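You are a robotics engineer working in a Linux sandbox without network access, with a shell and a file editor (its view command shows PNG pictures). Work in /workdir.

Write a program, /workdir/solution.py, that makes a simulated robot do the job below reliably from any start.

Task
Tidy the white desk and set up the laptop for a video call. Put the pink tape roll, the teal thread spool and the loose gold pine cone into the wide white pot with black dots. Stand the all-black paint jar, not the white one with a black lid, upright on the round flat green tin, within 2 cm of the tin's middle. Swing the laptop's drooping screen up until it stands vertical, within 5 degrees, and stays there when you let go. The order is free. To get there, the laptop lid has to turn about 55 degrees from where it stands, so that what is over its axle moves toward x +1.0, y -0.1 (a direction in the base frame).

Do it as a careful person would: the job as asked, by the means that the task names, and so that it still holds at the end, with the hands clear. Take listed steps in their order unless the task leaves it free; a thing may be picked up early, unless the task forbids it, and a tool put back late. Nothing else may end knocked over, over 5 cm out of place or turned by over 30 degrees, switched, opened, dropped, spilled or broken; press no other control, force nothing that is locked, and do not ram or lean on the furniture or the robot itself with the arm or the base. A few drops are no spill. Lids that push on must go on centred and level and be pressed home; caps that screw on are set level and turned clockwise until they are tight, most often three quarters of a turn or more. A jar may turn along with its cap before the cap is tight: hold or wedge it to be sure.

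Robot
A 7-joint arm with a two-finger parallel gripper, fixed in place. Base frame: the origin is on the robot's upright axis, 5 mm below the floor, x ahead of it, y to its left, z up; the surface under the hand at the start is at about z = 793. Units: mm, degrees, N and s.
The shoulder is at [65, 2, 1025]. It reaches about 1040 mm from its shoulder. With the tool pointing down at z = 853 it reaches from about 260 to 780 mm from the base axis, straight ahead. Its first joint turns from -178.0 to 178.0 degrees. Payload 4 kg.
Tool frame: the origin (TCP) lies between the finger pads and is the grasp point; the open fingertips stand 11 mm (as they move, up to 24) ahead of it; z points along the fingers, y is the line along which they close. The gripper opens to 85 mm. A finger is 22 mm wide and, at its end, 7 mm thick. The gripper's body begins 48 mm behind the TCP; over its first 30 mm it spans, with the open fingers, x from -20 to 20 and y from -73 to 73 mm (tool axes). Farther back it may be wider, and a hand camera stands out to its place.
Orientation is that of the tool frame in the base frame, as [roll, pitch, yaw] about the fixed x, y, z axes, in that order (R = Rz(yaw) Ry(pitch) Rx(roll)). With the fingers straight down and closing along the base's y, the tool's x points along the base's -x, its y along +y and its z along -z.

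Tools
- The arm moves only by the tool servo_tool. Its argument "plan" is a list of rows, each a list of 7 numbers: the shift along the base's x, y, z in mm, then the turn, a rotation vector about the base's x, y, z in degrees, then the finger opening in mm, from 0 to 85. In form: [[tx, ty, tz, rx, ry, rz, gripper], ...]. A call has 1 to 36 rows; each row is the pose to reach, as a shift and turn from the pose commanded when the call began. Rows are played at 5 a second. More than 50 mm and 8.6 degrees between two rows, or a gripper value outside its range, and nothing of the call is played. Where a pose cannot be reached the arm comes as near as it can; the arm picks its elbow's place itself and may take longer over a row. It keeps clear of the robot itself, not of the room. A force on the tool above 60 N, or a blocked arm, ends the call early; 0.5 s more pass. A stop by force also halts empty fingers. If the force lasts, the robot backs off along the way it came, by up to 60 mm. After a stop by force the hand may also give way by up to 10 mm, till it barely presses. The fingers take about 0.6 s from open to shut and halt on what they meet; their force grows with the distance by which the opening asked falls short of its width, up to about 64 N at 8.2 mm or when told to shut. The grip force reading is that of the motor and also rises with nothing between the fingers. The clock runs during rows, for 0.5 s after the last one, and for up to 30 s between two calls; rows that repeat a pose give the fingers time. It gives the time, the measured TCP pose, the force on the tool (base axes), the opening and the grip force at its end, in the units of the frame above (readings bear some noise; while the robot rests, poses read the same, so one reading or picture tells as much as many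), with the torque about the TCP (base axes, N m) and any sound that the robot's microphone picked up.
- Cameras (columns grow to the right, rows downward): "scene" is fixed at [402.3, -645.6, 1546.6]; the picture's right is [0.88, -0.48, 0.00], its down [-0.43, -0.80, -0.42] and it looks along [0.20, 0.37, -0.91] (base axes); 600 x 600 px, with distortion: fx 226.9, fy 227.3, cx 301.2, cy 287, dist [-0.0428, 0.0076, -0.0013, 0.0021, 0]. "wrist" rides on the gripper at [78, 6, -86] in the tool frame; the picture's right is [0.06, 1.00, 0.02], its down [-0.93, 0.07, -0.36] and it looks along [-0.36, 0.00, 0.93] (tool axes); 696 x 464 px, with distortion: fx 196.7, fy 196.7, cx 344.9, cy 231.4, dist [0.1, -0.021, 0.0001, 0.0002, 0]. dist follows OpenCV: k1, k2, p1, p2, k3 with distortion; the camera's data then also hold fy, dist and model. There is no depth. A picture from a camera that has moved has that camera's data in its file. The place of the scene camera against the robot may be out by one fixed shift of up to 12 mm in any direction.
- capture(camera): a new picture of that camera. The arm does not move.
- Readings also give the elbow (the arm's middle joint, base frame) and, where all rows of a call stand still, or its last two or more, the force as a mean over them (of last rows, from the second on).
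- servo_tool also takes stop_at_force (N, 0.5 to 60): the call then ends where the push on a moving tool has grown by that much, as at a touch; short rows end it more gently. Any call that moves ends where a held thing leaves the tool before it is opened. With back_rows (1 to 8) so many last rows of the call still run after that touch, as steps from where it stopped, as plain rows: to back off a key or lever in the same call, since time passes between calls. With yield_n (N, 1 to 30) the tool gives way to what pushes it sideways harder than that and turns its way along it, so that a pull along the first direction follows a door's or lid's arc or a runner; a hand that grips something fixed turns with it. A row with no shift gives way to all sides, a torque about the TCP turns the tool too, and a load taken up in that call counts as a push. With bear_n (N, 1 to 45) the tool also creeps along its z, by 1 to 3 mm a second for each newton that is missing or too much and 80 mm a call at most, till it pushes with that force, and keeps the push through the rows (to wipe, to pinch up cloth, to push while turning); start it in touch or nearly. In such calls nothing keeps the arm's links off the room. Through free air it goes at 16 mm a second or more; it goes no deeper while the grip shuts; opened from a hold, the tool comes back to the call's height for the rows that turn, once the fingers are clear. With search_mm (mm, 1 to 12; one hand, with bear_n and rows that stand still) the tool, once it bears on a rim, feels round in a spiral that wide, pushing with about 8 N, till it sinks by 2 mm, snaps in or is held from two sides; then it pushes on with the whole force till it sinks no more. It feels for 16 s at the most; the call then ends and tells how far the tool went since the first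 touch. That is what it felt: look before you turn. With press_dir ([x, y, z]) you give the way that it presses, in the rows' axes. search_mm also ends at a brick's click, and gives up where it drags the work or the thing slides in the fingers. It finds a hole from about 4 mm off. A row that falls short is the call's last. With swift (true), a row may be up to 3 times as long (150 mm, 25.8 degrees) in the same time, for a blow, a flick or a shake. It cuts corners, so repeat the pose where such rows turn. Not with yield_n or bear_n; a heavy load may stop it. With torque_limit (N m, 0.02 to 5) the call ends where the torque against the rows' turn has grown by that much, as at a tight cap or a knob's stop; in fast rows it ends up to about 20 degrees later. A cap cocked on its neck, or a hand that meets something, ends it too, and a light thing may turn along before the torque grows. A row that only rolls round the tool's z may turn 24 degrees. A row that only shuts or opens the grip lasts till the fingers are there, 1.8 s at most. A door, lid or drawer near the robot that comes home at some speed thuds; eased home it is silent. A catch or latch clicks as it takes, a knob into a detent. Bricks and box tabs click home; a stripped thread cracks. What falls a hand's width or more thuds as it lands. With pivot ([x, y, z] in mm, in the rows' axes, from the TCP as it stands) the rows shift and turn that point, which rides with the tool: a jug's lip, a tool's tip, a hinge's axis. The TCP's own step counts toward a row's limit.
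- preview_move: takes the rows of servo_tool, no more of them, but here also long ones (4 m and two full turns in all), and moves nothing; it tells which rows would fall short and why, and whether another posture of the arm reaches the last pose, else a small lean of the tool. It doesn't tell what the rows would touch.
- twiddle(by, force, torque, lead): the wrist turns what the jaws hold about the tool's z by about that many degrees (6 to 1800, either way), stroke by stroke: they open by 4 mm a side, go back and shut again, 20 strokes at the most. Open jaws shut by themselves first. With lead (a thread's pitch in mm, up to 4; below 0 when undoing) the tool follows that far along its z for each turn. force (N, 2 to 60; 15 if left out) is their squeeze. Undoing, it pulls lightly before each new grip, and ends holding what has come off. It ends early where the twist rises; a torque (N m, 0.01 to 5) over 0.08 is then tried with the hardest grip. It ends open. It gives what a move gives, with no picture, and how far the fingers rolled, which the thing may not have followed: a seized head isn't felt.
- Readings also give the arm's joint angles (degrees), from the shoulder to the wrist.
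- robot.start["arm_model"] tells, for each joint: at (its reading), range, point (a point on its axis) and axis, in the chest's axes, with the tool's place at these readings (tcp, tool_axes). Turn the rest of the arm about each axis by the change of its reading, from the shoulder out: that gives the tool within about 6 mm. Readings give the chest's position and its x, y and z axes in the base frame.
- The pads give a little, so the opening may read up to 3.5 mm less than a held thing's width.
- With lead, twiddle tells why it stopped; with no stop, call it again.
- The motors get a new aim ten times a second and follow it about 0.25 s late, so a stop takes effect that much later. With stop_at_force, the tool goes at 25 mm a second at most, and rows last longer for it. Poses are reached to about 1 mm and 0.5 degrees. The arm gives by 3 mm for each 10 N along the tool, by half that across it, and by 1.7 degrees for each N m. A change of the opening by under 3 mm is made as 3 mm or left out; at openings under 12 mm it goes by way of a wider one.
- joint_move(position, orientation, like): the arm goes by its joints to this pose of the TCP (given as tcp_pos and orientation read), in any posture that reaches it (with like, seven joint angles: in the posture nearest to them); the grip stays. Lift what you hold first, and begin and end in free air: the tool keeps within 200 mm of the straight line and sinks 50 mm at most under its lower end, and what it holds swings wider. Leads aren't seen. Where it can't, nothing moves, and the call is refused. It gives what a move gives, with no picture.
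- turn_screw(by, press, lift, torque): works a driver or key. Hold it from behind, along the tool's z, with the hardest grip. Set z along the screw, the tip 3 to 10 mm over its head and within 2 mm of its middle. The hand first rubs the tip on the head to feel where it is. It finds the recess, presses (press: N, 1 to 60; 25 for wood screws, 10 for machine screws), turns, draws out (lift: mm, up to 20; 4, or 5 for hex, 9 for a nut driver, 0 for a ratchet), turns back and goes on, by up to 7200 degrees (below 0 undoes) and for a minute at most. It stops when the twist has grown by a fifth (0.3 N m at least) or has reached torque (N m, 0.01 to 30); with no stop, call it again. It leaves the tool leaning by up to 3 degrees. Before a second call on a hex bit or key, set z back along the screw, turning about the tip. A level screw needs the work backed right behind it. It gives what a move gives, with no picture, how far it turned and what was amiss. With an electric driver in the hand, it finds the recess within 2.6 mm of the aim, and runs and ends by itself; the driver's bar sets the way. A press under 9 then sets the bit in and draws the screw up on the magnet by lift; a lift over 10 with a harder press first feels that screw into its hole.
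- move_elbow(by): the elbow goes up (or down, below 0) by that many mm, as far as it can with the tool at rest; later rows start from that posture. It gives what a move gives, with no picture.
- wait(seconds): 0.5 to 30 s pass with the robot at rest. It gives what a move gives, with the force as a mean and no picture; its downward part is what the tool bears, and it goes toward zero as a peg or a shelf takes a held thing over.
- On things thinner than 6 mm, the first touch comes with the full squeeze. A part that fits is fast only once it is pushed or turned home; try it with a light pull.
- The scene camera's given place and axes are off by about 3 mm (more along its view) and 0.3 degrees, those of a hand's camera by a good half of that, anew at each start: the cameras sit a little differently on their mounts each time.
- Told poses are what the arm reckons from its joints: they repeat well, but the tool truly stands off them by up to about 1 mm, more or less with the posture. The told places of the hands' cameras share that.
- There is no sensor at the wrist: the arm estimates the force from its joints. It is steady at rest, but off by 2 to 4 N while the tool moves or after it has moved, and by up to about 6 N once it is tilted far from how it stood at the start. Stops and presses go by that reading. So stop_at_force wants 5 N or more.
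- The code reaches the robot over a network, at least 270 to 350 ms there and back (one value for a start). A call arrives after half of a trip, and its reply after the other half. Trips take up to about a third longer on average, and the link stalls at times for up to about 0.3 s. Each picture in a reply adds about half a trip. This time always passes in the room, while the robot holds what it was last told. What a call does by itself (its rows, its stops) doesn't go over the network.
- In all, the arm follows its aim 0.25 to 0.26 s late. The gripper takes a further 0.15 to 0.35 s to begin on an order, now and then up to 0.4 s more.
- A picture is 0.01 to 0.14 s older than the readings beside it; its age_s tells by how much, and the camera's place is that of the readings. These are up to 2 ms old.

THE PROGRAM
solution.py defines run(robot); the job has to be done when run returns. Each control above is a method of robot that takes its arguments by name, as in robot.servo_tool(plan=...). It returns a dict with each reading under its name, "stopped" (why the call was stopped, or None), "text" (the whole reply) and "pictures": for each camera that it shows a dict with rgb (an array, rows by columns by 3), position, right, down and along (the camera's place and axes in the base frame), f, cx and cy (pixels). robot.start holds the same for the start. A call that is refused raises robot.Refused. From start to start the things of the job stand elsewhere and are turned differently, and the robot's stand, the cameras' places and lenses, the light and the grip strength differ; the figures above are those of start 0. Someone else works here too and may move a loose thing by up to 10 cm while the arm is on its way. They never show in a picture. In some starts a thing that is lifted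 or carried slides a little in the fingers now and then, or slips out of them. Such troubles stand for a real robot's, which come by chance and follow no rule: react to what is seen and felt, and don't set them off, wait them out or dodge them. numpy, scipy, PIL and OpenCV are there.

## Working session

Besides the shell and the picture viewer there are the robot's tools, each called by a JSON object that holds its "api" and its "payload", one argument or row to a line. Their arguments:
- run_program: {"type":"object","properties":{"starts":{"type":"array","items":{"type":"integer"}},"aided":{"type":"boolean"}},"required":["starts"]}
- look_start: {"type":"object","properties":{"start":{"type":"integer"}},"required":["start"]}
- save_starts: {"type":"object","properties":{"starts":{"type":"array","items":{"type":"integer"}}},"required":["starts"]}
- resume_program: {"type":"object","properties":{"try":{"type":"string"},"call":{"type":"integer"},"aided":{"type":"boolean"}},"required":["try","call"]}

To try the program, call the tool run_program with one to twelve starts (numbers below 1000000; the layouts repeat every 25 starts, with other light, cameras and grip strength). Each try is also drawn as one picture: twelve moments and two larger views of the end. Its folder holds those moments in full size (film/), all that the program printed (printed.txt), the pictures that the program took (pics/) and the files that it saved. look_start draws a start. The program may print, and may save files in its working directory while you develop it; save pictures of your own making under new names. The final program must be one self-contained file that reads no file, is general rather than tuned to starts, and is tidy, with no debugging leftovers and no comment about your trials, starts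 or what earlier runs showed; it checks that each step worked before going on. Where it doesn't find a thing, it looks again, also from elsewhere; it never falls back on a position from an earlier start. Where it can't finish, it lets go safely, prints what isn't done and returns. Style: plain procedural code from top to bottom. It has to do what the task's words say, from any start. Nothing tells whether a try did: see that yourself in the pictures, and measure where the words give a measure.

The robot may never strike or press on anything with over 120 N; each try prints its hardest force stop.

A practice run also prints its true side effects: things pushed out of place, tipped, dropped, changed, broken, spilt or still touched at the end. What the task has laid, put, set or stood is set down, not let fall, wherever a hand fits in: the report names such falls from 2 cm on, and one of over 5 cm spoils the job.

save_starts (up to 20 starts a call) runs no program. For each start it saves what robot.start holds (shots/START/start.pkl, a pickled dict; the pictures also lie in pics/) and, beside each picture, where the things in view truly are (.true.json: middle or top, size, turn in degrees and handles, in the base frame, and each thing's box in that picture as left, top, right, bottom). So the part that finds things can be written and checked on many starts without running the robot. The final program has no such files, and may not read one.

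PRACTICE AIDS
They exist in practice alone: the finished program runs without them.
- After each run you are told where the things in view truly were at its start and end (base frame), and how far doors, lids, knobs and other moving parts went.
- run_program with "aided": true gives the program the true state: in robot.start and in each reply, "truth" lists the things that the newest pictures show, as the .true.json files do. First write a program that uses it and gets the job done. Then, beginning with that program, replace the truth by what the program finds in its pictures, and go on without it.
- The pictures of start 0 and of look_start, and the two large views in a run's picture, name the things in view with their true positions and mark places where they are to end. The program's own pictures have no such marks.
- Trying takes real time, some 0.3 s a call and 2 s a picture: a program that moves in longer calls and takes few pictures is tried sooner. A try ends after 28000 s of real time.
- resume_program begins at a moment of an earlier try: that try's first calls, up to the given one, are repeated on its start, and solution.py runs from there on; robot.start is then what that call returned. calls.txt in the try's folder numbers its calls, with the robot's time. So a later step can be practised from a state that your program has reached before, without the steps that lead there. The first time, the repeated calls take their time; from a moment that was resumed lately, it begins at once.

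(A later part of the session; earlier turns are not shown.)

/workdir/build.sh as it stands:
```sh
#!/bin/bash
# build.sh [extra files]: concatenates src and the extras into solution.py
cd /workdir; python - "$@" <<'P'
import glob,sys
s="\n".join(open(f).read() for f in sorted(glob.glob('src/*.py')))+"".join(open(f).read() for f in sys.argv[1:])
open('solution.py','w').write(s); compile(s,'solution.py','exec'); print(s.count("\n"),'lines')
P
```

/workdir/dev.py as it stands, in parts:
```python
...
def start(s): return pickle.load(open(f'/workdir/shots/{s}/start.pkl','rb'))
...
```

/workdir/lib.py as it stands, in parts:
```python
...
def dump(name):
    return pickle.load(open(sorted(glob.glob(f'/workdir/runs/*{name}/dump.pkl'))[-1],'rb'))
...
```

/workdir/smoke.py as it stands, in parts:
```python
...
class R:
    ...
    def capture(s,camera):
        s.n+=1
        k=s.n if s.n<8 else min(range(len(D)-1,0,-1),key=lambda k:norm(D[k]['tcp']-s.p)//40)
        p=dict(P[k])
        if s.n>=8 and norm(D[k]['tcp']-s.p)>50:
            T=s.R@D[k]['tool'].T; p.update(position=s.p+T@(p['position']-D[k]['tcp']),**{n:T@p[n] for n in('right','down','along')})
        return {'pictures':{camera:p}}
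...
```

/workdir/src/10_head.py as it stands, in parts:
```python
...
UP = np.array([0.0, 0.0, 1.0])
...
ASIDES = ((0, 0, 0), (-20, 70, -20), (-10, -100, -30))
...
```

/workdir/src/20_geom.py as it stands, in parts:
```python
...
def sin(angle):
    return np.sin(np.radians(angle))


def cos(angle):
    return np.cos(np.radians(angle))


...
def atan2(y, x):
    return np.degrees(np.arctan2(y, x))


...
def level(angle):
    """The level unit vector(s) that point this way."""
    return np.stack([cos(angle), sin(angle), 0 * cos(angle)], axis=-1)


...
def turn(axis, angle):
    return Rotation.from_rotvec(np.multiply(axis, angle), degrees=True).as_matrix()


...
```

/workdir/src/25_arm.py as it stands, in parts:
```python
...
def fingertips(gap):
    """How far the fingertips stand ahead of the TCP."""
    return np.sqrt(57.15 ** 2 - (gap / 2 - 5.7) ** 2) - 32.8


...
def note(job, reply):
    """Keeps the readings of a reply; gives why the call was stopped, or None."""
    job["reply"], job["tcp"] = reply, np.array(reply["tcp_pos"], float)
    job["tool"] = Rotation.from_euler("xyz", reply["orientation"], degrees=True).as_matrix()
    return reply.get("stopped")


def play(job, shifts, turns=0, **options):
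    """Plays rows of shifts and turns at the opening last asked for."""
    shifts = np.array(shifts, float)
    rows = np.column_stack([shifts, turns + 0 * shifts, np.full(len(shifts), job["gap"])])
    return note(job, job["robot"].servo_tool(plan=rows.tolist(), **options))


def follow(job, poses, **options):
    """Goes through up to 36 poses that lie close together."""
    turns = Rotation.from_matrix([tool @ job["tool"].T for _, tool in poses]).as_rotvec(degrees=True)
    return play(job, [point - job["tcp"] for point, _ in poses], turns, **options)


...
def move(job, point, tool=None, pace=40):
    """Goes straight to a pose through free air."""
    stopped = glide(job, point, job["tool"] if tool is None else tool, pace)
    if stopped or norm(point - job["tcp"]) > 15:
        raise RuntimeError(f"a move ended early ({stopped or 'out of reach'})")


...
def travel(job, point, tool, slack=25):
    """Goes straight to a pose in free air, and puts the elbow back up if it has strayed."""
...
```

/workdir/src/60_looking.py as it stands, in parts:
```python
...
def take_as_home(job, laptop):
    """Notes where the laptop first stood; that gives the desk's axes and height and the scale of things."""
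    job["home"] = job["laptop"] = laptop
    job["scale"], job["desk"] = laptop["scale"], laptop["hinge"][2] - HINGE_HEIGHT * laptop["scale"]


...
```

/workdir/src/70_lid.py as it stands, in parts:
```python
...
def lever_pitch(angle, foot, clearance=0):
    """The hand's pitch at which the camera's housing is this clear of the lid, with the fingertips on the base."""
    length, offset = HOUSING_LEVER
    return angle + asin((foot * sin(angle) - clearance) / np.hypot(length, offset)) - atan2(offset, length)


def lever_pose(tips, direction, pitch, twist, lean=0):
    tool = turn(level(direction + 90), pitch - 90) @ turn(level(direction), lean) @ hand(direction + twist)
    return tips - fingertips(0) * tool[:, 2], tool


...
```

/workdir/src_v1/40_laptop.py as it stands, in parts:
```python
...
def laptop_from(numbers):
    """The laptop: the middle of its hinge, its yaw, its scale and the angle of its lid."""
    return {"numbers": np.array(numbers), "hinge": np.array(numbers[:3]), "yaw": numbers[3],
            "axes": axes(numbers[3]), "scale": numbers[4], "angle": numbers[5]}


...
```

View /workdir/runs/030_start254/film.png

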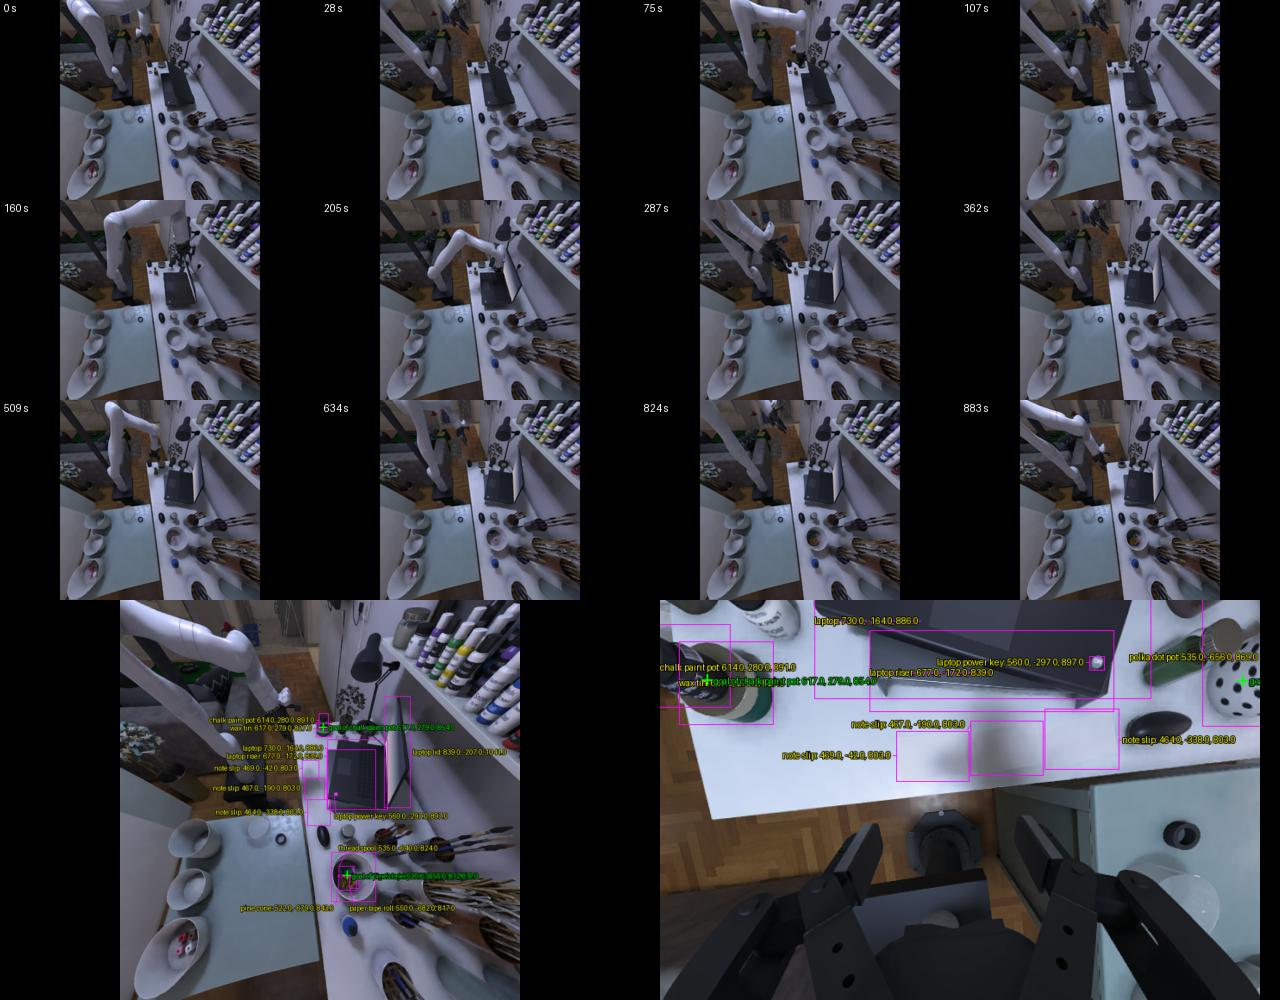

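```bash
cd /workdir && sed -n '62,72p' runs/030_start254/calls.txt | cut -c1-160; grep -E "^   (5[6-9]|6[0-9]) " runs/030_start254/log.txt | cut -c1-140; python - <<'E'
from lib import *
D=dump('start254'); print([t for t in D[0]['truth'] or D[2]['truth'] if 'laptop' in t['name']] if D[0]['truth'] else [t for t in D[2]['truth'] if 'laptop' in t['name']])
for s in (250,251,252,253,254,255,258,259,260,270,271,274):
    print(s,dump('start%d'%s)[3]['job']['camera'],end=' ')
E
head -50 exp_lever.py | cut -c1-200
```

```text
62 174.0 s servo_tool
63 174.3 s capture
64 178.1 s servo_tool
65 182.1 s joint_move
66 182.3 s capture
67 188.4 s servo_tool
68 190.2 s joint_move
69 192.8 s servo_tool
70 194.8 s servo_tool
71 196.8 s servo_tool
72 204.5 s servo_tool
   56 j take_posture<travel<draw_laptop_near t160 [685, -182, 1210] [2, 2, -1] 50.4 0.1 [-19, 31, -1, 40, -4, 82, 99]  
   57 s move<draw_laptop_near t162 [721, -187, 1138] [0, 1, 2] 50.4 0.1 [-18, 34, -1, 48, -4, 71, 99]  
   58 s set_gap<draw_laptop_near t164 [722, -187, 1139] [4, 0, 2] 8.4 36.4 [-18, 34, -1, 48, -4, 71, 99]  
   59 s draw_laptop_near t166 [668, -183, 1139] [6, 2, -4] 8.4 36.6 [-22, 26, -4, 62, -5, 66, 105]  
   60 s set_gap<draw_laptop_near t169 [668, -183, 1139] [1, 1, -1] 50.4 0.0 [-22, 26, -4, 62, -5, 66, 105]  
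   61 s move<draw_laptop_near t170 [633, -180, 1204] [3, 0, 0] 50.4 0.3 [-23, 23, -4, 55, -5, 77, 105]  
   62 s travel<check_lid t174 [408, -291, 1285] [2, 0, 0] 85.1 0.1 [-47, 0, 16, 77, -35, 80, 57]  
   64 s travel<check_lid t178 [445, 138, 1285] [1, -1, -1] 85.1 0.1 [-29, -14, -47, 84, 7, 69, -26]  
   65 j take_posture<travel<check_lid t182 [445, 139, 1285] [1, 1, -2] 85.1 0.2 [38, -9, -2, 84, 29, 75, -45]  
   67 s travel<lever<lever_from_side t188 [600, 17, 1006] [-1, 1, 1] 0.0 41.4 [5, 15, 18, 113, -59, 31, 108]  
   68 j take_posture<travel<lever<lever_from_side t190 [600, 17, 1005] [0, 1, 0] 0.0 40.7 [-11, 15, -1, 112, -52, 26, 102]  
   69 s lever<lever_from_side t193 [720, 6, 925] [1, -1, 0] 0.0 41.0 [-12, 36, -4, 96, -55, 21, 107]  
[{'name': 'laptop lid', 'centre': [705.0, -185.0, 982.0], 'moves': 'turns', 'axis': [0.08, 1.0, 0.0], 'pivot': [822.0, -195.0, 900.0], 'now': 35.0, 'shut_open': [0.0, 125.0]}]
250 [ 77.6   0.4 -86.2] 251 [ 80.6  -2.8 -83.4] 252 [ 78.    2.9 -81.9] 253 [ 78.2  -0.7 -83.2] 254 [ 75.2   0.6 -86.3] 255 [ 74.2   1.  -84.8] 258 [ 81.5   0.6 -80.1] 259 [ 77.1  -3.7 -85.4] 260 [ 76.3   3.4 -83. ] 270 [ 82.   -0.1 -84.9] 271 [ 75.3   1.8 -85.8] 274 [ 76.7  -1.2 -82. ] import numpy as np, cv2, pickle, time
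from scipy.spatial.transform import Rotation as Ro
np.set_printoptions(suppress=True,precision=1,linewidth=200)
S={}
def note(r):
    if 'tcp_pos' in r:
        S['r']=r; S['p']=np.array(r['tcp_pos'],float); S['R']=Ro.from_euler('xyz',r['orientation'],degrees=True).as_matrix()
    for t in r.get('truth',[]) or []:
        if isinstance(t,dict): S.setdefault('T',[]).append(t)
    return r
def toolR(heading,tilt=0,side=0):
    # heading: direction (deg) in which the tool's x (camera) points; tilt>0 lifts the camera side
    return (Ro.from_euler('z',heading,degrees=True)*Ro.from_euler('x',180,degrees=True)*Ro.from_euler('y',tilt,degrees=True)*Ro.from_euler('x',side,degrees=True)).as_matrix()
def rows_to(p,R,g,step=45,turn=8):
    d=np.array(p,float)-S['p']; rv=Ro.from_matrix(R@S['R'].T).as_rotvec(degrees=True)
    n=int(max(1,np.ceil(np.linalg.norm(d)/step),np.ceil(np.linalg.norm(rv)/turn)))
    return [[*map(float,d*k/n),*map(float,rv*k/n),float(g)] for k in range(1,n+1)]
def move(robot,p,R=None,g=None,step=45,**kw):
    if R is None: R=S['R']
    if g is None: g=S.get('g',85)
    S['g']=g
    return note(robot.servo_tool(plan=rows_to(p,R,g,step),**kw))
def jmove(robot,p,R,like):
    return note(robot.joint_move(position=[float(x) for x in p],orientation=[float(x) for x in Ro.from_matrix(R).as_euler('xyz',degrees=True)],like=[float(x) for x in like]))
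def tr(name,near=None):
    L=[t for t in S['T'] if t['name']==name and (near is None or np.linalg.norm(np.array(t['centre'])-near)<200)]
    return L[-1]
def true_frame():
    lid=tr('laptop lid'); tin=tr('wax tin'); z=tin['foot_top_z'][0]; sc=tin['size'][0]/108
    ay=np.array(lid['axis']);ay/=np.linalg.norm(ay); ax=np.cross(ay,[0,0,1]); D=np.array([ax,ay,[0,0,1]])
    o=np.array(lid['pivot']);o[2]=z
    return o,D,sc,np.degrees(np.arctan2(ax[1],ax[0]))
def pr(n):
    r=S['r']; print(n,r['tcp_pos'],r['ft_force'],r['finger_gap'],r['grip_force'],np.round(r['joint angles']).astype(int),(r['stopped'] or '')[:60],r.get('sound',''))
def lidinfo():
    t=tr('laptop lid'); print('     ',t['centre'],t['pivot'],t['now'],[(u['centre'],u['tilt']) for u in S['r']['truth'] if u['name'] in('laptop','laptop riser')])
def path(robot,poses,**kw):
    rows=[[*map(float,np.array(p)-S['p']),*map(float,Ro.from_matrix(R@S['R'].T).as_rotvec(degrees=True)),float(g)] for p,R,g in poses]
    S['g']=poses[-1][2]
    return note(robot.servo_tool(plan=rows,**kw))
def Hd(D,th,roll=0,yaw=0):
    # tool pitched th below level, pointing at the lid; roll 0: camera to the left, roll 90: camera on top
    t=np.radians(th); z=np.array([np.cos(t),0,-np.sin(t)]); x=np.array([0,1.,0]); R=np.c_[x,np.cross(z,x),z]
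    return D.T@Ro.from_euler('z',yaw,degrees=True).as_matrix()@R@Ro.from_euler('z',roll,degrees=True).as_matrix()
def posture(p,R):
    w=np.array(p)-309.5*R[:,2]-[60,1.3,1025]; r=np.hypot(w[0],w[1]); d=min(np.hypot(r,w[2]),735); a,b=420.8,314.4
    q1=np.arctan2(w[1],w[0]); q4=np.pi-np.arccos((a*a+b*b-d*d)/(2*a*b)); q2=np.arctan2(r,w[2])-np.arccos((a*a+d*d-b*b)/(2*a*d))
    M=Ro.from_euler('ZY',[q1,q2+q4]).as_matrix().T@R@np.diag([-1,-1,1.])
    e=Ro.from_matrix(M).as_euler('ZYZ',degrees=True)
    if abs(e[0])>90: e=np.array([e[0]+180,-e[1],e[2]+180])
```

```bash
cd /workdir && cat > exh.py <<'E'

# ======== experiment harness
np.set_printoptions(suppress=True, precision=1, linewidth=200)
def truth_laptop(job):
    T={t["name"]:t for t in job["robot"].capture(camera="scene")["truth"] if isinstance(t,dict)}
    if "laptop lid" not in T: T={t["name"]:t for t in job["robot"].capture(camera="wrist")["truth"] if isinstance(t,dict)}
    L=T["laptop lid"]; job["T"]=T
    return laptop_from([*L["pivot"],atan2(-L["axis"][0],L["axis"][1]),job["scale"],L["now"]])
def show(job,tag=""):
    l=truth_laptop(job); r=job["reply"]; z=l["axes"]@job["tool"][:,2]; L=job["T"]["laptop lid"]; c=l["axes"]@(np.array(L["centre"])-L["pivot"])
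    tips=job["tcp"]+fingertips(r["finger_gap"])*job["tool"][:,2]
    print(tag,"lid %.1f tip %.1f"%(l["angle"],atan2(c[2],-c[0])-l["angle"]),"hinge",(l["hinge"]-job["home"]["hinge"]).astype(int),"yaw %.1f"%(l["yaw"]-job["home"]["yaw"]),"pitch %.1f"%atan2(-z[2],z[0]),"tips",(l["axes"]@(tips-l["hinge"])).round().astype(int),"F",(l["axes"]@r["ft_force"]).round().astype(int),"M",l["axes"]@r["torque"],r["finger_gap"],(r["stopped"] or "")[11:60])
    return l
def begin(robot,home,scale,camera):
    job={"robot":robot,"gap":robot.start["finger_gap"],"held":None,"stiff":True,"aside":ASIDES[0],"things":{},"potted":set(),"tries":[],"camera":np.array(camera),"squint":-7}
    job["gap"]=min(job["gap"],85)
    note(job,robot.start); take_as_home(job,laptop_from([*home,scale,35])); job["laptop"]=truth_laptop(job)
    return job
E
cat > x1.py <<'E'

def run(robot):
    job=begin(robot,[822,-195,900,-4.7],1.0,[75.2,.6,-86.3]); laptop=job["laptop"]; foot=90
    tips = laptop["hinge"] + np.array([-foot, 198, 9]) @ laptop["axes"]
    pitch = lever_pitch(laptop["angle"], foot, 12)
    way = [lever_pose(tips + part * (80 * UP - 120 * laptop["axes"][0]), laptop["yaw"], pitch, 50, 18) for part in np.linspace(1, 0, 10)]
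    job["gap"]=0; travel(job,*way[0],slack=5); follow(job,way[1:]); show(job,"free")
    press={"bear_n":44,"press_dir":[0,0,-1]}
    play(job,[0*UP]*6,**dict(press,bear_n=15)); play(job,[0*UP]*6,**press); show(job,"pressed")
    rows=np.minimum(np.arange(1,8)[:,None]/4,1); d=laptop["yaw"]; tool=way[-1][1]
    for k in range(1,13):
        st=play(job,-level(d)*rows*(5 if k<4 else 0),level(d+90)*rows*4,pivot=(fingertips(0)*tool[:,2]).tolist(),**press); tool=turn(level(d+90),4)@tool
        show(job,"%.0f"%(pitch+4*k))
        if st: break
E
./build.sh exh.py x1.py
```

```text
1161 lines
```

{"api": "resume_program", "payload": {
  "try": "030_start254",
  "call": 66,
  "aided": true
}}

```text
start 254: the program ran to its end; ended at 202 s after 12 calls; force stops 1, the hardest at 67 N; side effects: laptop is still touched; picture: runs/031_start254/film.png
truly, at the start (base frame, mm): paper tape roll middle [435.0, 172.0, 810.0], turned 179.0 degrees; polka dot pot middle [535.0, -656.0, 869.0], turned -95.0 degrees; thread spool middle [509.0, 210.0, 832.0], turned -107.0 degrees; pine cone middle [508.0, 125.0, 836.0], turned -110.0 degrees; chalk paint pot middle [443.0, 311.0, 842.0], turned 139.0 degrees; wax tin middle [616.0, 279.0, 827.0], turned -83.0 degrees; laptop lid middle [705.0, -185.0, 982.0], turned to 35.0 degrees (shut 0.0, open 125.0); note slip middle [469.0, -42.0, 803.0], its own corners [[428.0, 25.0, 803.0], [425.0, -107.0, 803.0], [510.0, -108.0, 803.0], [512.0, 24.0, 803.0]], 100% lying open; note slip middle [467.0, -190.0, 803.0], its own corners [[421.0, -126.0, 803.0], [428.0, -258.0, 803.0], [513.0, -254.0, 803.0], [505.0, -122.0, 803.0]], 100% lying open; laptop middle [679.0, -183.0, 886.0], turned -95.0 degrees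; chalk paint pot middle [725.0, 188.0, 842.0], turned -91.0 degrees
truly, at the end (base frame, mm): paper tape roll middle [435.0, 172.0, 810.0], turned 179.0 degrees; polka dot pot middle [535.0, -656.0, 869.0], turned -95.0 degrees; thread spool middle [509.0, 210.0, 832.0], turned -107.0 degrees; pine cone middle [508.0, 125.0, 836.0], turned -110.0 degrees; chalk paint pot middle [443.0, 311.0, 842.0], turned 139.0 degrees; wax tin middle [616.0, 279.0, 827.0], turned -83.0 degrees; laptop lid middle [726.0, -186.0, 1027.0], turned to 62.6 degrees (shut 0.0, open 125.0); bead jar middle [848.0, 85.0, 876.0], turned -112.0 degrees; chalk paint pot middle [725.0, 188.0, 842.0], turned -91.0 degrees; laptop middle [648.0, -178.0, 886.0], turned -96.0 degrees; laptop riser middle [652.0, -181.0, 839.0], turned -94.0 degrees; note slip middle [469.0, -42.0, 803.0], its own corners [[428.0, 25.0, 803.0], [425.0, -107.0, 803.0], [510.0, -108.0, 803.0], [512.0, 24.0, 803.0]], 100% lying open; arm lamp middle [841.0, 159.0, 1082.0], turned -91.0 degrees; arm lamp switch middle [900.0, 217.0, 834.0], turned to -9.0 degrees (shut -9.0, open 9.0); arm lamp cord middle [1004.0, 76.0, 829.0]; arm lamp plug middle [1038.0, 35.0, 940.0], turned -91.0 degrees
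truly, parts that move: laptop lid turns from 0 (shut) to 125 (open) degrees: 35 at the start, 34.9 to 62.8 on the way, 62.6 at the end; laptop power key slides from 0 (shut) to 3 (open) mm: -0 at the start, -0 to -0 on the way, -0 at the end; arm lamp switch turns from -9 (shut) to 9 (open) degrees: -9 at the start, -9 to -9 on the way, -9 at the end
free lid 62.6 tip -0.2 hinge [-31   3   0] yaw -1.0 pitch 58.9 tips [-90 199   9] F [0 0 2] M [-0.3  0.2 -0. ] 0.0 
pressed lid 62.5 tip -0.4 hinge [-30   2   0] yaw -1.1 pitch 56.8 tips [-90 199   3] F [-14   0  43] M [-0.2  0.5  0. ] 0.0 
63 lid 62.5 tip -0.1 hinge [-30   2   0] yaw -1.1 pitch 59.7 tips [-89 199   2] F [-5 -1 44] M [-0.1  0.1 -0.1] 0.0 
67 lid 62.6 tip -0.2 hinge [-30   2   0] yaw -1.1 pitch 61.0 tips [-88 198   2] F [ 0 -1  0] M [-0.1  0.1 -0. ] 0.0 row 7: the arm was blocked (hand on something out
```

```bash
cd /workdir && sed -i 's|rows=np.minimum(np.arange(1,8)\[:,None\]/4,1)|rows=np.arange(1,3)[:,None]/2|; s|        if st: break||; s|range(1,13)|range(1,10)|; s|rows\*4,pivot|rows*8,pivot|; s|level(d+90),4)|level(d+90),8)|; s|pitch+4\*k|pitch+8*k|; s|range(1,10)|range(1,6)|' x1.py && ./build.sh exh.py x1.py; grep -h -i "blocked" runs/0[12]*/printed.txt | cut -c1-150 | head -5; for f in e22 e23; do head -c 1500 $f.py | tail -c 900; done
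```

```text
1161 lines
4 th 83.4 tip [-203.3   -7.7   -4.2] lid 49.7 slid [44.2 -0.   0. ] F [-1.6  0.7  3.3] T 0.08 [-10  40  25  77 -21  61 123] stopped in row 4: the arm 
5 th 88.7 tip [-217.   -15.9    1.8] lid 49.3 slid [67.  3. -2.] F [ 1.1 -0.4  0.9] T 0.16 [-11  45  25  66 -18  71 119] stopped in row 4: the arm was
2 th 53.5 tip [-89.8  -0.1   0.7] lid 49.4 slid [76.1  1.8 -7. ] F [-9.2  0.1  0.8] T -0.94 [-20  41   7  85 -41  24 142] stopped in row 4: the arm wa
4 th 61.1 tip [-93.2   2.2  10.1] lid 49.4 slid [ 91.4  -0.8 -19. ] F [-1.7  1.4  1.7] T -0.60 [-14  46  16  72 -33  39 129] stopped in row 4: the arm
7 th 74.0 tip [-86.    1.8  48.6] lid 49.4 slid [ 97.3   0.7 -83. ] F [2.5 0.3 1.2] T -0.19 [-13  58  21  47 -25  63 116] stopped in row 4: the arm wa
'r']['torque']+np.cross(-S['R']@TIP/1000,S['r']['ft_force']))
        if show or S['r']['stopped']: print(n,'th %.1f a %.1f l %.0f w %.1f'%(np.degrees(th),t['now'],l,w),tip.round().astype(int),(D0@(t['pivot']-piv0)).round().astype(int),'yaw %.1f'%(true_frame()[3]-yaw0),F.round().astype(int),'T %.1f'%(T[1]),np.round(S['r']['joint angles']).astype(int)[1:6],(S['r']['stopped'] or '')[11:40])
        return np.degrees(th)
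    jgo(robot,np.array([420,-140,1180])@D0,toolR(yaw0,30)); move(robot,S['p'],None,0)
    for kind in 'ABC':
        o,D,sc,yaw=true_frame(); piv=np.array(tr('laptop lid')['pivot']); a=np.radians(tr('laptop lid')['now']); E=L*np.array([np.cos(a),np.sin(a)])
        if np.linalg.norm(piv-piv0)>45: print('abort'); return
        rb,y0,head,wc={'A':(170*sc,100*sc,130,60),'B':(170*sc,100*sc,45,93),'C':(172*sc,135*sc,125,56)}[kind]
        lean=0
        if kind=='C':
          ),t['now']),tip.round().astype(int),(D0@(t['pivot']-piv0)).round().astype(int),'yaw %.1f'%(true_frame()[3]-yaw0),F.round().astype(int),np.round(S['r']['joint angles']).astype(int)[1:6],(S['r']['stopped'] or ''))
        return np.degrees(th)
    def pitch_for(a,rb,l,w,clear=0): return a+np.degrees(np.arcsin((rb*np.sin(np.radians(a))-clear)/np.hypot(l,w))-np.arctan2(w,l))
    jgo(robot,np.array([420,-140,1180])@D0,toolR(yaw0,30)); move(robot,S['p'],None,0)
    lag=5
    for kind in 'ABPCC':
        o,D,sc,yaw=true_frame(); piv=np.array(tr('laptop lid')['pivot']); an=tr('laptop lid')['now']; a=np.radians(an); E=L*np.array([np.cos(a),np.sin(a)])
        if np.linalg.norm(piv-piv0)>48: print('abort'); return
        if an>87: break
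        if kind=='P':
            R=Hd(D,an); p=piv-R[:,2]*(L-14)
            move(robot,p-R[:,2]*70-D[0]*40,R,50,step=30); jgo(robot,p-R[:,2]*70,R); move(robot,p
```

{"api": "resume_program", "payload": {
  "try": "030_start254",
  "call": 66,
  "aided": true
}}

```text
start 254: the program ran to its end; ended at 205 s after 18 calls; force stops 0; side effects: laptop is still touched; laptop lid is still touched; picture: runs/032_start254/film.png
truly, at the start (base frame, mm): paper tape roll middle [435.0, 172.0, 810.0], turned 179.0 degrees; polka dot pot middle [535.0, -656.0, 869.0], turned -95.0 degrees; thread spool middle [509.0, 210.0, 832.0], turned -107.0 degrees; pine cone middle [508.0, 125.0, 836.0], turned -110.0 degrees; chalk paint pot middle [443.0, 311.0, 842.0], turned 139.0 degrees; wax tin middle [616.0, 279.0, 827.0], turned -83.0 degrees; laptop lid middle [705.0, -185.0, 982.0], turned to 35.0 degrees (shut 0.0, open 125.0); note slip middle [469.0, -42.0, 803.0], its own corners [[428.0, 25.0, 803.0], [425.0, -107.0, 803.0], [510.0, -108.0, 803.0], [512.0, 24.0, 803.0]], 100% lying open; note slip middle [467.0, -190.0, 803.0], its own corners [[421.0, -126.0, 803.0], [428.0, -258.0, 803.0], [513.0, -254.0, 803.0], [505.0, -122.0, 803.0]], 100% lying open; laptop middle [679.0, -183.0, 886.0], turned -95.0 degrees; chalk paint pot middle [725.0, 188.0, 842.0], turned -91.0 degrees
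truly, at the end (base frame, mm): paper tape roll middle [435.0, 172.0, 810.0], turned 179.0 degrees; polka dot pot middle [535.0, -656.0, 869.0], turned -95.0 degrees; thread spool middle [509.0, 210.0, 832.0], turned -107.0 degrees; pine cone middle [508.0, 125.0, 836.0], turned -110.0 degrees; chalk paint pot middle [443.0, 311.0, 842.0], turned 139.0 degrees; wax tin middle [616.0, 279.0, 827.0], turned -83.0 degrees; laptop lid middle [764.0, -189.0, 1032.0], turned to 66.9 degrees (shut 0.0, open 125.0); bead jar middle [848.0, 85.0, 876.0], turned -112.0 degrees; laptop middle [678.0, -169.0, 886.0], turned -103.0 degrees; chalk paint pot middle [725.0, 188.0, 842.0], turned -91.0 degrees; laptop riser middle [664.0, -179.0, 839.0], turned -97.0 degrees; arm lamp middle [841.0, 159.0, 1082.0], turned -91.0 degrees; note slip middle [469.0, -42.0, 803.0], its own corners [[428.0, 25.0, 803.0], [425.0, -107.0, 803.0], [510.0, -108.0, 803.0], [512.0, 24.0, 803.0]], 100% lying open; arm lamp cord middle [1004.0, 76.0, 829.0]; arm lamp plug middle [1038.0, 35.0, 940.0], turned -91.0 degrees; pine cone topiary middle [795.0, 320.0, 936.0], turned -77.0 degrees
truly, parts that move: laptop lid turns from 0 (shut) to 125 (open) degrees: 35 at the start, 35 to 66.9 on the way, 66.9 at the end; laptop power key slides from 0 (shut) to 3 (open) mm: -0 at the start, -0 to -0 on the way, -0 at the end; arm lamp switch turns from -9 (shut) to 9 (open) degrees: -9 at the start, -9 to -9 on the way, -9 at the end
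free lid 62.6 tip -0.2 hinge [-31   3   0] yaw -1.0 pitch 58.7 tips [-89 198  10] F [0 1 2] M [-0.3  0.1  0. ] 0.0 
pressed lid 62.5 tip -0.1 hinge [-30   2   0] yaw -1.1 pitch 56.9 tips [-89 199   3] F [-12   0  42] M [-0.3  0.3 -0. ] 0.0 
67 lid 62.8 tip -0.2 hinge [-30   2   0] yaw -1.1 pitch 61.6 tips [-89 199   2] F [-7  1 35] M [ 0.1 -2.3 -0.3] 0.0 
75 lid 65.1 tip 0.0 hinge [-30   2   0] yaw -1.1 pitch 64.6 tips [-92 198   2] F [-1 -1  1] M [-0.1  0.  -0.1] 0.0 row 2: the arm was blocked (hand on something out
83 lid 65.4 tip -0.2 hinge [-23   0   0] yaw -2.8 pitch 70.6 tips [-107  198    1] F [-5  1 11] M [ 0.1 -2.  -0.4] 0.0 
91 lid 65.9 tip -0.1 hinge [-14  -3   0] yaw -5.1 pitch 76.4 tips [-121  196    0] F [-7  2 25] M [ 0.2 -2.7 -0.3] 0.0 
99 lid 66.9 tip -0.1 hinge [-3 -7  0] yaw -8.6 pitch 83.6 tips [-140  193    0] F [0 0 3] M [-0.4  0.2  0. ] 0.0 row 2: the arm was blocked (hand on something out
```

```bash
cd /workdir && cat > x2.py <<'E'

def run(robot):
    job=begin(robot,[822,-195,900,-4.7],1.0,[75.2,.6,-86.3]); job["gap"]=0
    spot_=np.array([450,72,803.])
    travel(job,*lever_pose(spot_+150*UP,0,90,0),slack=5)
    for pitch,twist,lean in ((90,0,0),(70,0,0),(70,0,4),(70,90,0),(86,90,0),(80,50,18),(50,90,0)):
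        move(job,*lever_pose(spot_+40*UP,0,pitch,twist,lean)); move(job,*lever_pose(spot_+12*UP,0,pitch,twist,lean))
        press={"bear_n":25,"press_dir":[0,0,-1]}
        play(job,[0*UP]*8,**dict(press,bear_n=15)); play(job,[0*UP]*4,**press)
        p=job["tcp"]; play(job,np.arange(1,13)[:,None]*[-2,0,0],**press); a=job["reply"]["ft_force"]; q=job["tcp"]
        play(job,np.arange(1,13)[:,None]*[2,0,0],**press); b=job["reply"]["ft_force"]
        print(pitch,twist,lean,a,b,"mu %.2f"%((a[0]-b[0])/(a[2]+b[2])),q-p,job["reply"]["finger_gap"],job["reply"]["stopped"])
        play(job,np.arange(1,5)[:,None]*[0,0,10])
E
./build.sh exh.py x2.py
```

```text
1160 lines
```

{"api": "resume_program", "payload": {
  "try": "030_start254",
  "call": 66,
  "aided": true
}}

```text
start 254: the program crashed; ended at 283 s after 47 calls; force stops 0; side effects: none; picture: runs/033_start254/film.png
truly, at the start (base frame, mm): paper tape roll middle [435.0, 172.0, 810.0], turned 179.0 degrees; polka dot pot middle [535.0, -656.0, 869.0], turned -95.0 degrees; thread spool middle [509.0, 210.0, 832.0], turned -107.0 degrees; pine cone middle [508.0, 125.0, 836.0], turned -110.0 degrees; chalk paint pot middle [443.0, 311.0, 842.0], turned 139.0 degrees; wax tin middle [616.0, 279.0, 827.0], turned -83.0 degrees; laptop lid middle [705.0, -185.0, 982.0], turned to 35.0 degrees (shut 0.0, open 125.0); note slip middle [469.0, -42.0, 803.0], its own corners [[428.0, 25.0, 803.0], [425.0, -107.0, 803.0], [510.0, -108.0, 803.0], [512.0, 24.0, 803.0]], 100% lying open; note slip middle [467.0, -190.0, 803.0], its own corners [[421.0, -126.0, 803.0], [428.0, -258.0, 803.0], [513.0, -254.0, 803.0], [505.0, -122.0, 803.0]], 100% lying open; laptop middle [679.0, -183.0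, 886.0], turned -95.0 degrees; chalk paint pot middle [725.0, 188.0, 842.0], turned -91.0 degrees
truly, at the end (base frame, mm): paper tape roll middle [435.0, 172.0, 810.0], turned 179.0 degrees; polka dot pot middle [535.0, -656.0, 869.0], turned -95.0 degrees; thread spool middle [509.0, 210.0, 832.0], turned -107.0 degrees; pine cone middle [508.0, 125.0, 836.0], turned -110.0 degrees; chalk paint pot middle [443.0, 311.0, 842.0], turned 139.0 degrees; wax tin middle [616.0, 279.0, 827.0], turned -83.0 degrees; laptop lid middle [725.0, -186.0, 1027.0], turned to 62.6 degrees (shut 0.0, open 125.0); note slip middle [469.0, -42.0, 803.0], its own corners [[428.0, 25.0, 803.0], [425.0, -107.0, 803.0], [510.0, -108.0, 803.0], [512.0, 24.0, 803.0]], 100% lying open; note slip middle [467.0, -190.0, 803.0], its own corners [[421.0, -126.0, 803.0], [428.0, -258.0, 803.0], [513.0, -254.0, 803.0], [505.0, -122.0, 803.0]], 100% lying open; chalk paint pot middle [725.0, 188.0, 842.0], turned -91.0 degrees; laptop middle [647.0, -178.0, 886.0], turned -96.0 degrees; laptop riser middle [651.0, -181.0, 839.0], turned -94.0 degrees; bead jar middle [848.0, 85.0, 876.0], turned -112.0 degrees; note slip middle [464.0, -338.0, 803.0], its own corners [[414.0, -278.0, 803.0], [430.0, -409.0, 803.0], [515.0, -399.0, 803.0], [498.0, -267.0, 803.0]], 100% lying open; laptop power key middle [520.0, -352.0, 897.0], slid to -0.0 (shut 0.0, open 3.0); pine cone topiary middle [795.0, 320.0, 936.0], turned -77.0 degrees
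truly, parts that move: laptop lid turns from 0 (shut) to 125 (open) degrees: 35 at the start, 35 to 62.6 on the way, 62.6 at the end; laptop power key slides from 0 (shut) to 3 (open) mm: -0 at the start, -0 to -0 on the way, -0 at the end
90 0 0 [20.1, -1.3, 24.9] [-13.3, 0.1, 28.3] mu 0.63 [-6.8  0.5  0.4] 0.0 None
70 0 0 [19.7, -5.1, 24.6] [-12.4, -0.6, 26.4] mu 0.63 [-6.4  1.5  0.2] 0.0 None
70 0 4 [17.2, 0.6, 24.0] [-11.9, 2.6, 26.3] mu 0.58 [-7.9  0.5  0. ] 0.0 None
70 90 0 [16.5, -3.1, 26.0] [-13.9, 1.4, 26.2] mu 0.58 [-9.9  2.2 -0.1] 0.0 None
86 90 0 [17.9, -1.4, 25.7] [-13.6, -0.2, 26.1] mu 0.61 [-10.3   1.5   0.3] 0.0 None
80 50 18 [20.8, 5.5, 22.6] [-10.9, -0.1, 26.8] mu 0.64 [-5.8 -0.2  0.4] 0.0 None
Traceback (most recent call last):
  File "solution.py", line 1154, in run
    move(job,*lever_pose(spot_+40*UP,0,pitch,twist,lean)); move(job,*lever_pose(spot_+12*UP,0,pitch,twist,lean))
                                                           ~~~~^^^^^^^^^^^^^^^^^^^^^^^^^^^^^^^^^^^^^^^^^^^^^^^^^
  File "solution.py", line 224, in move
    raise RuntimeError(f"a move ended early ({stopped or 'out of reach'})")
RuntimeError: a move ended early (out of reach)
```

```bash
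cd /workdir && cat > x3.py <<'E'

def stroke(job,foot=90,pull=15,back=0,lag=8,lean=(18,18),twist=50,aim=89,y=198):
    laptop=job["laptop"]=truth_laptop(job); d=laptop["yaw"]
    tips = laptop["hinge"] + np.array([-foot, y, 9]) @ laptop["axes"]
    pitch = lever_pitch(laptop["angle"], foot, 14); last=lever_pitch(aim,foot)+lag
    way = [lever_pose(tips + part * (80 * UP - 120 * laptop["axes"][0]), d, pitch, twist, lean[0]) for part in np.linspace(1, 0, 10)]
    job["gap"]=0; travel(job,*way[0],slack=5); follow(job,way[1:])
    press={"bear_n":44,"press_dir":[0,0,-1]}
    play(job,[0*UP]*6,**dict(press,bear_n=15))
    press={"bear_n":45 if back else 44,"press_dir":(-UP*cos(back)-level(d)*sin(back)).tolist()}
    play(job,-level(d)*np.minimum(np.arange(1,8),4)[:,None]*2,**press); show(job,"pressed")
    rows=np.arange(1,37); part=np.interp(rows,[0,26,28,36],[0,1,1,1]); un=np.interp(rows,[28,36],[0,1])
    turns=Rotation.from_matrix([lever_pose(tips,d,pitch+p*(last-pitch)-u*(lag+4),twist,lean[0]+p*(lean[1]-lean[0]))[1]@way[-1][1].T for p,u in zip(part,un)]).as_rotvec(degrees=True)
    play(job,-level(d)*np.interp(rows,[0,10,28,36],[0,pull-8,pull-8,0])[:,None],turns,pivot=(fingertips(0)*job["tool"][:,2]).tolist(),**press)
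    show(job,"cmd %.0f"%last); print(np.round(job["reply"]["joint angles"]))
    play(job,7*rows[:6,None]*UP); move(job,job["tcp"]+60*UP-70*level(d),pace=20)
    return show(job,"after")
def run(robot):
    job=begin(robot,[822,-195,900,-4.7],1.0,[75.2,.6,-86.3])
    for p in PARAMS:
        if stroke(job,**p)["angle"]>87: break
E
x(){ echo "PARAMS=[$1]" > xp.py; ./build.sh exh.py x3.py xp.py; }; x "dict(pull=30),dict(pull=30,back=22)"
```

```text
1169 lines
```

{"api": "resume_program", "payload": {
  "try": "030_start254",
  "call": 66,
  "aided": true
}}

```text
start 254: the program ran to its end; ended at 231 s after 25 calls; force stops 2, the hardest at 70 N; side effects: none; picture: runs/034_start254/film.png
truly, at the start (base frame, mm): paper tape roll middle [435.0, 172.0, 810.0], turned 179.0 degrees; polka dot pot middle [535.0, -656.0, 869.0], turned -95.0 degrees; thread spool middle [509.0, 210.0, 832.0], turned -107.0 degrees; pine cone middle [508.0, 125.0, 836.0], turned -110.0 degrees; chalk paint pot middle [443.0, 311.0, 842.0], turned 139.0 degrees; wax tin middle [616.0, 279.0, 827.0], turned -83.0 degrees; laptop lid middle [705.0, -185.0, 982.0], turned to 35.0 degrees (shut 0.0, open 125.0); note slip middle [469.0, -42.0, 803.0], its own corners [[428.0, 25.0, 803.0], [425.0, -107.0, 803.0], [510.0, -108.0, 803.0], [512.0, 24.0, 803.0]], 100% lying open; note slip middle [467.0, -190.0, 803.0], its own corners [[421.0, -126.0, 803.0], [428.0, -258.0, 803.0], [513.0, -254.0, 803.0], [505.0, -122.0, 803.0]], 100% lying open; laptop middle [679.0, -183.0, 886.0], turned -95.0 degrees; chalk paint pot middle [725.0, 188.0, 842.0], turned -91.0 degrees
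truly, at the end (base frame, mm): paper tape roll middle [435.0, 172.0, 810.0], turned 179.0 degrees; polka dot pot middle [535.0, -656.0, 869.0], turned -95.0 degrees; thread spool middle [509.0, 210.0, 832.0], turned -107.0 degrees; pine cone middle [508.0, 125.0, 836.0], turned -110.0 degrees; chalk paint pot middle [443.0, 311.0, 842.0], turned 139.0 degrees; wax tin middle [616.0, 279.0, 827.0], turned -83.0 degrees; laptop lid middle [771.0, -187.0, 1042.0], turned to 81.7 degrees (shut 0.0, open 125.0); laptop middle [649.0, -174.0, 886.0], turned -96.0 degrees; laptop riser middle [648.0, -178.0, 839.0], turned -93.0 degrees; chalk paint pot middle [725.0, 188.0, 842.0], turned -91.0 degrees; bead jar middle [848.0, 85.0, 876.0], turned -112.0 degrees; note slip middle [469.0, -42.0, 803.0], its own corners [[428.0, 25.0, 803.0], [425.0, -107.0, 803.0], [510.0, -108.0, 803.0], [512.0, 24.0, 803.0]], 100% lying open; arm lamp middle [841.0, 159.0, 1082.0], turned -91.0 degrees; note slip middle [467.0, -190.0, 803.0], its own corners [[421.0, -126.0, 803.0], [428.0, -258.0, 803.0], [513.0, -254.0, 803.0], [505.0, -122.0, 803.0]], 100% lying open; pine cone topiary middle [795.0, 320.0, 936.0], turned -77.0 degrees; arm lamp plug middle [1038.0, 35.0, 940.0], turned -91.0 degrees
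truly, parts that move: laptop lid turns from 0 (shut) to 125 (open) degrees: 35 at the start, 35 to 81.7 on the way, 81.7 at the end; laptop power key slides from 0 (shut) to 3 (open) mm: -0 at the start, -0 to -0 on the way, -0 at the end; arm lamp switch turns from -9 (shut) to 9 (open) degrees: -9 at the start, -9 to -9 on the way, -9 at the end
pressed lid 62.5 tip -0.1 hinge [-31   3   0] yaw -1.0 pitch 55.2 tips [-90 198   3] F [-3  0 44] M [0.1 0.1 0.2] 0.0 
cmd 100 lid 81.4 tip 0.1 hinge [-25   2   0] yaw -2.2 pitch 89.1 tips [-105  199   -1] F [ 0 -2  3] M [0.  0.3 0.1] 0.0 row 30: the force on the tool passed its limit at
[ -4.  53.  11.  48. -27.  81.  60.]
after lid 81.4 tip 0.1 hinge [-22   1   0] yaw -3.3 pitch 90.3 tips [-182  195   99] F [ 1  0 -1] M [-0.2  0.4  0.1] 0.0 
pressed lid 81.4 tip 0.1 hinge [-23   1   0] yaw -2.8 pitch 75.3 tips [-89 200   0] F [-1 -1  2] M [-0.2  0.2  0. ] 0.0 row 7: the arm was blocked; the commanded pose is
cmd 100 lid 81.7 tip -0.1 hinge [-32   7   0] yaw -1.0 pitch 85.4 tips [-96 197   0] F [-1  0  3] M [-0.3  0.5 -0.1] 0.0 row 35: the force on the tool passed its limit at
[ -8.  50.  -1.  56. -18.  72.  55.]
after lid 81.7 tip -0.1 hinge [-30   6   0] yaw -1.6 pitch 85.3 tips [-169  200  100] F [ 1 -1 -2] M [ 0.1  0.1 -0.1] 0.0
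```

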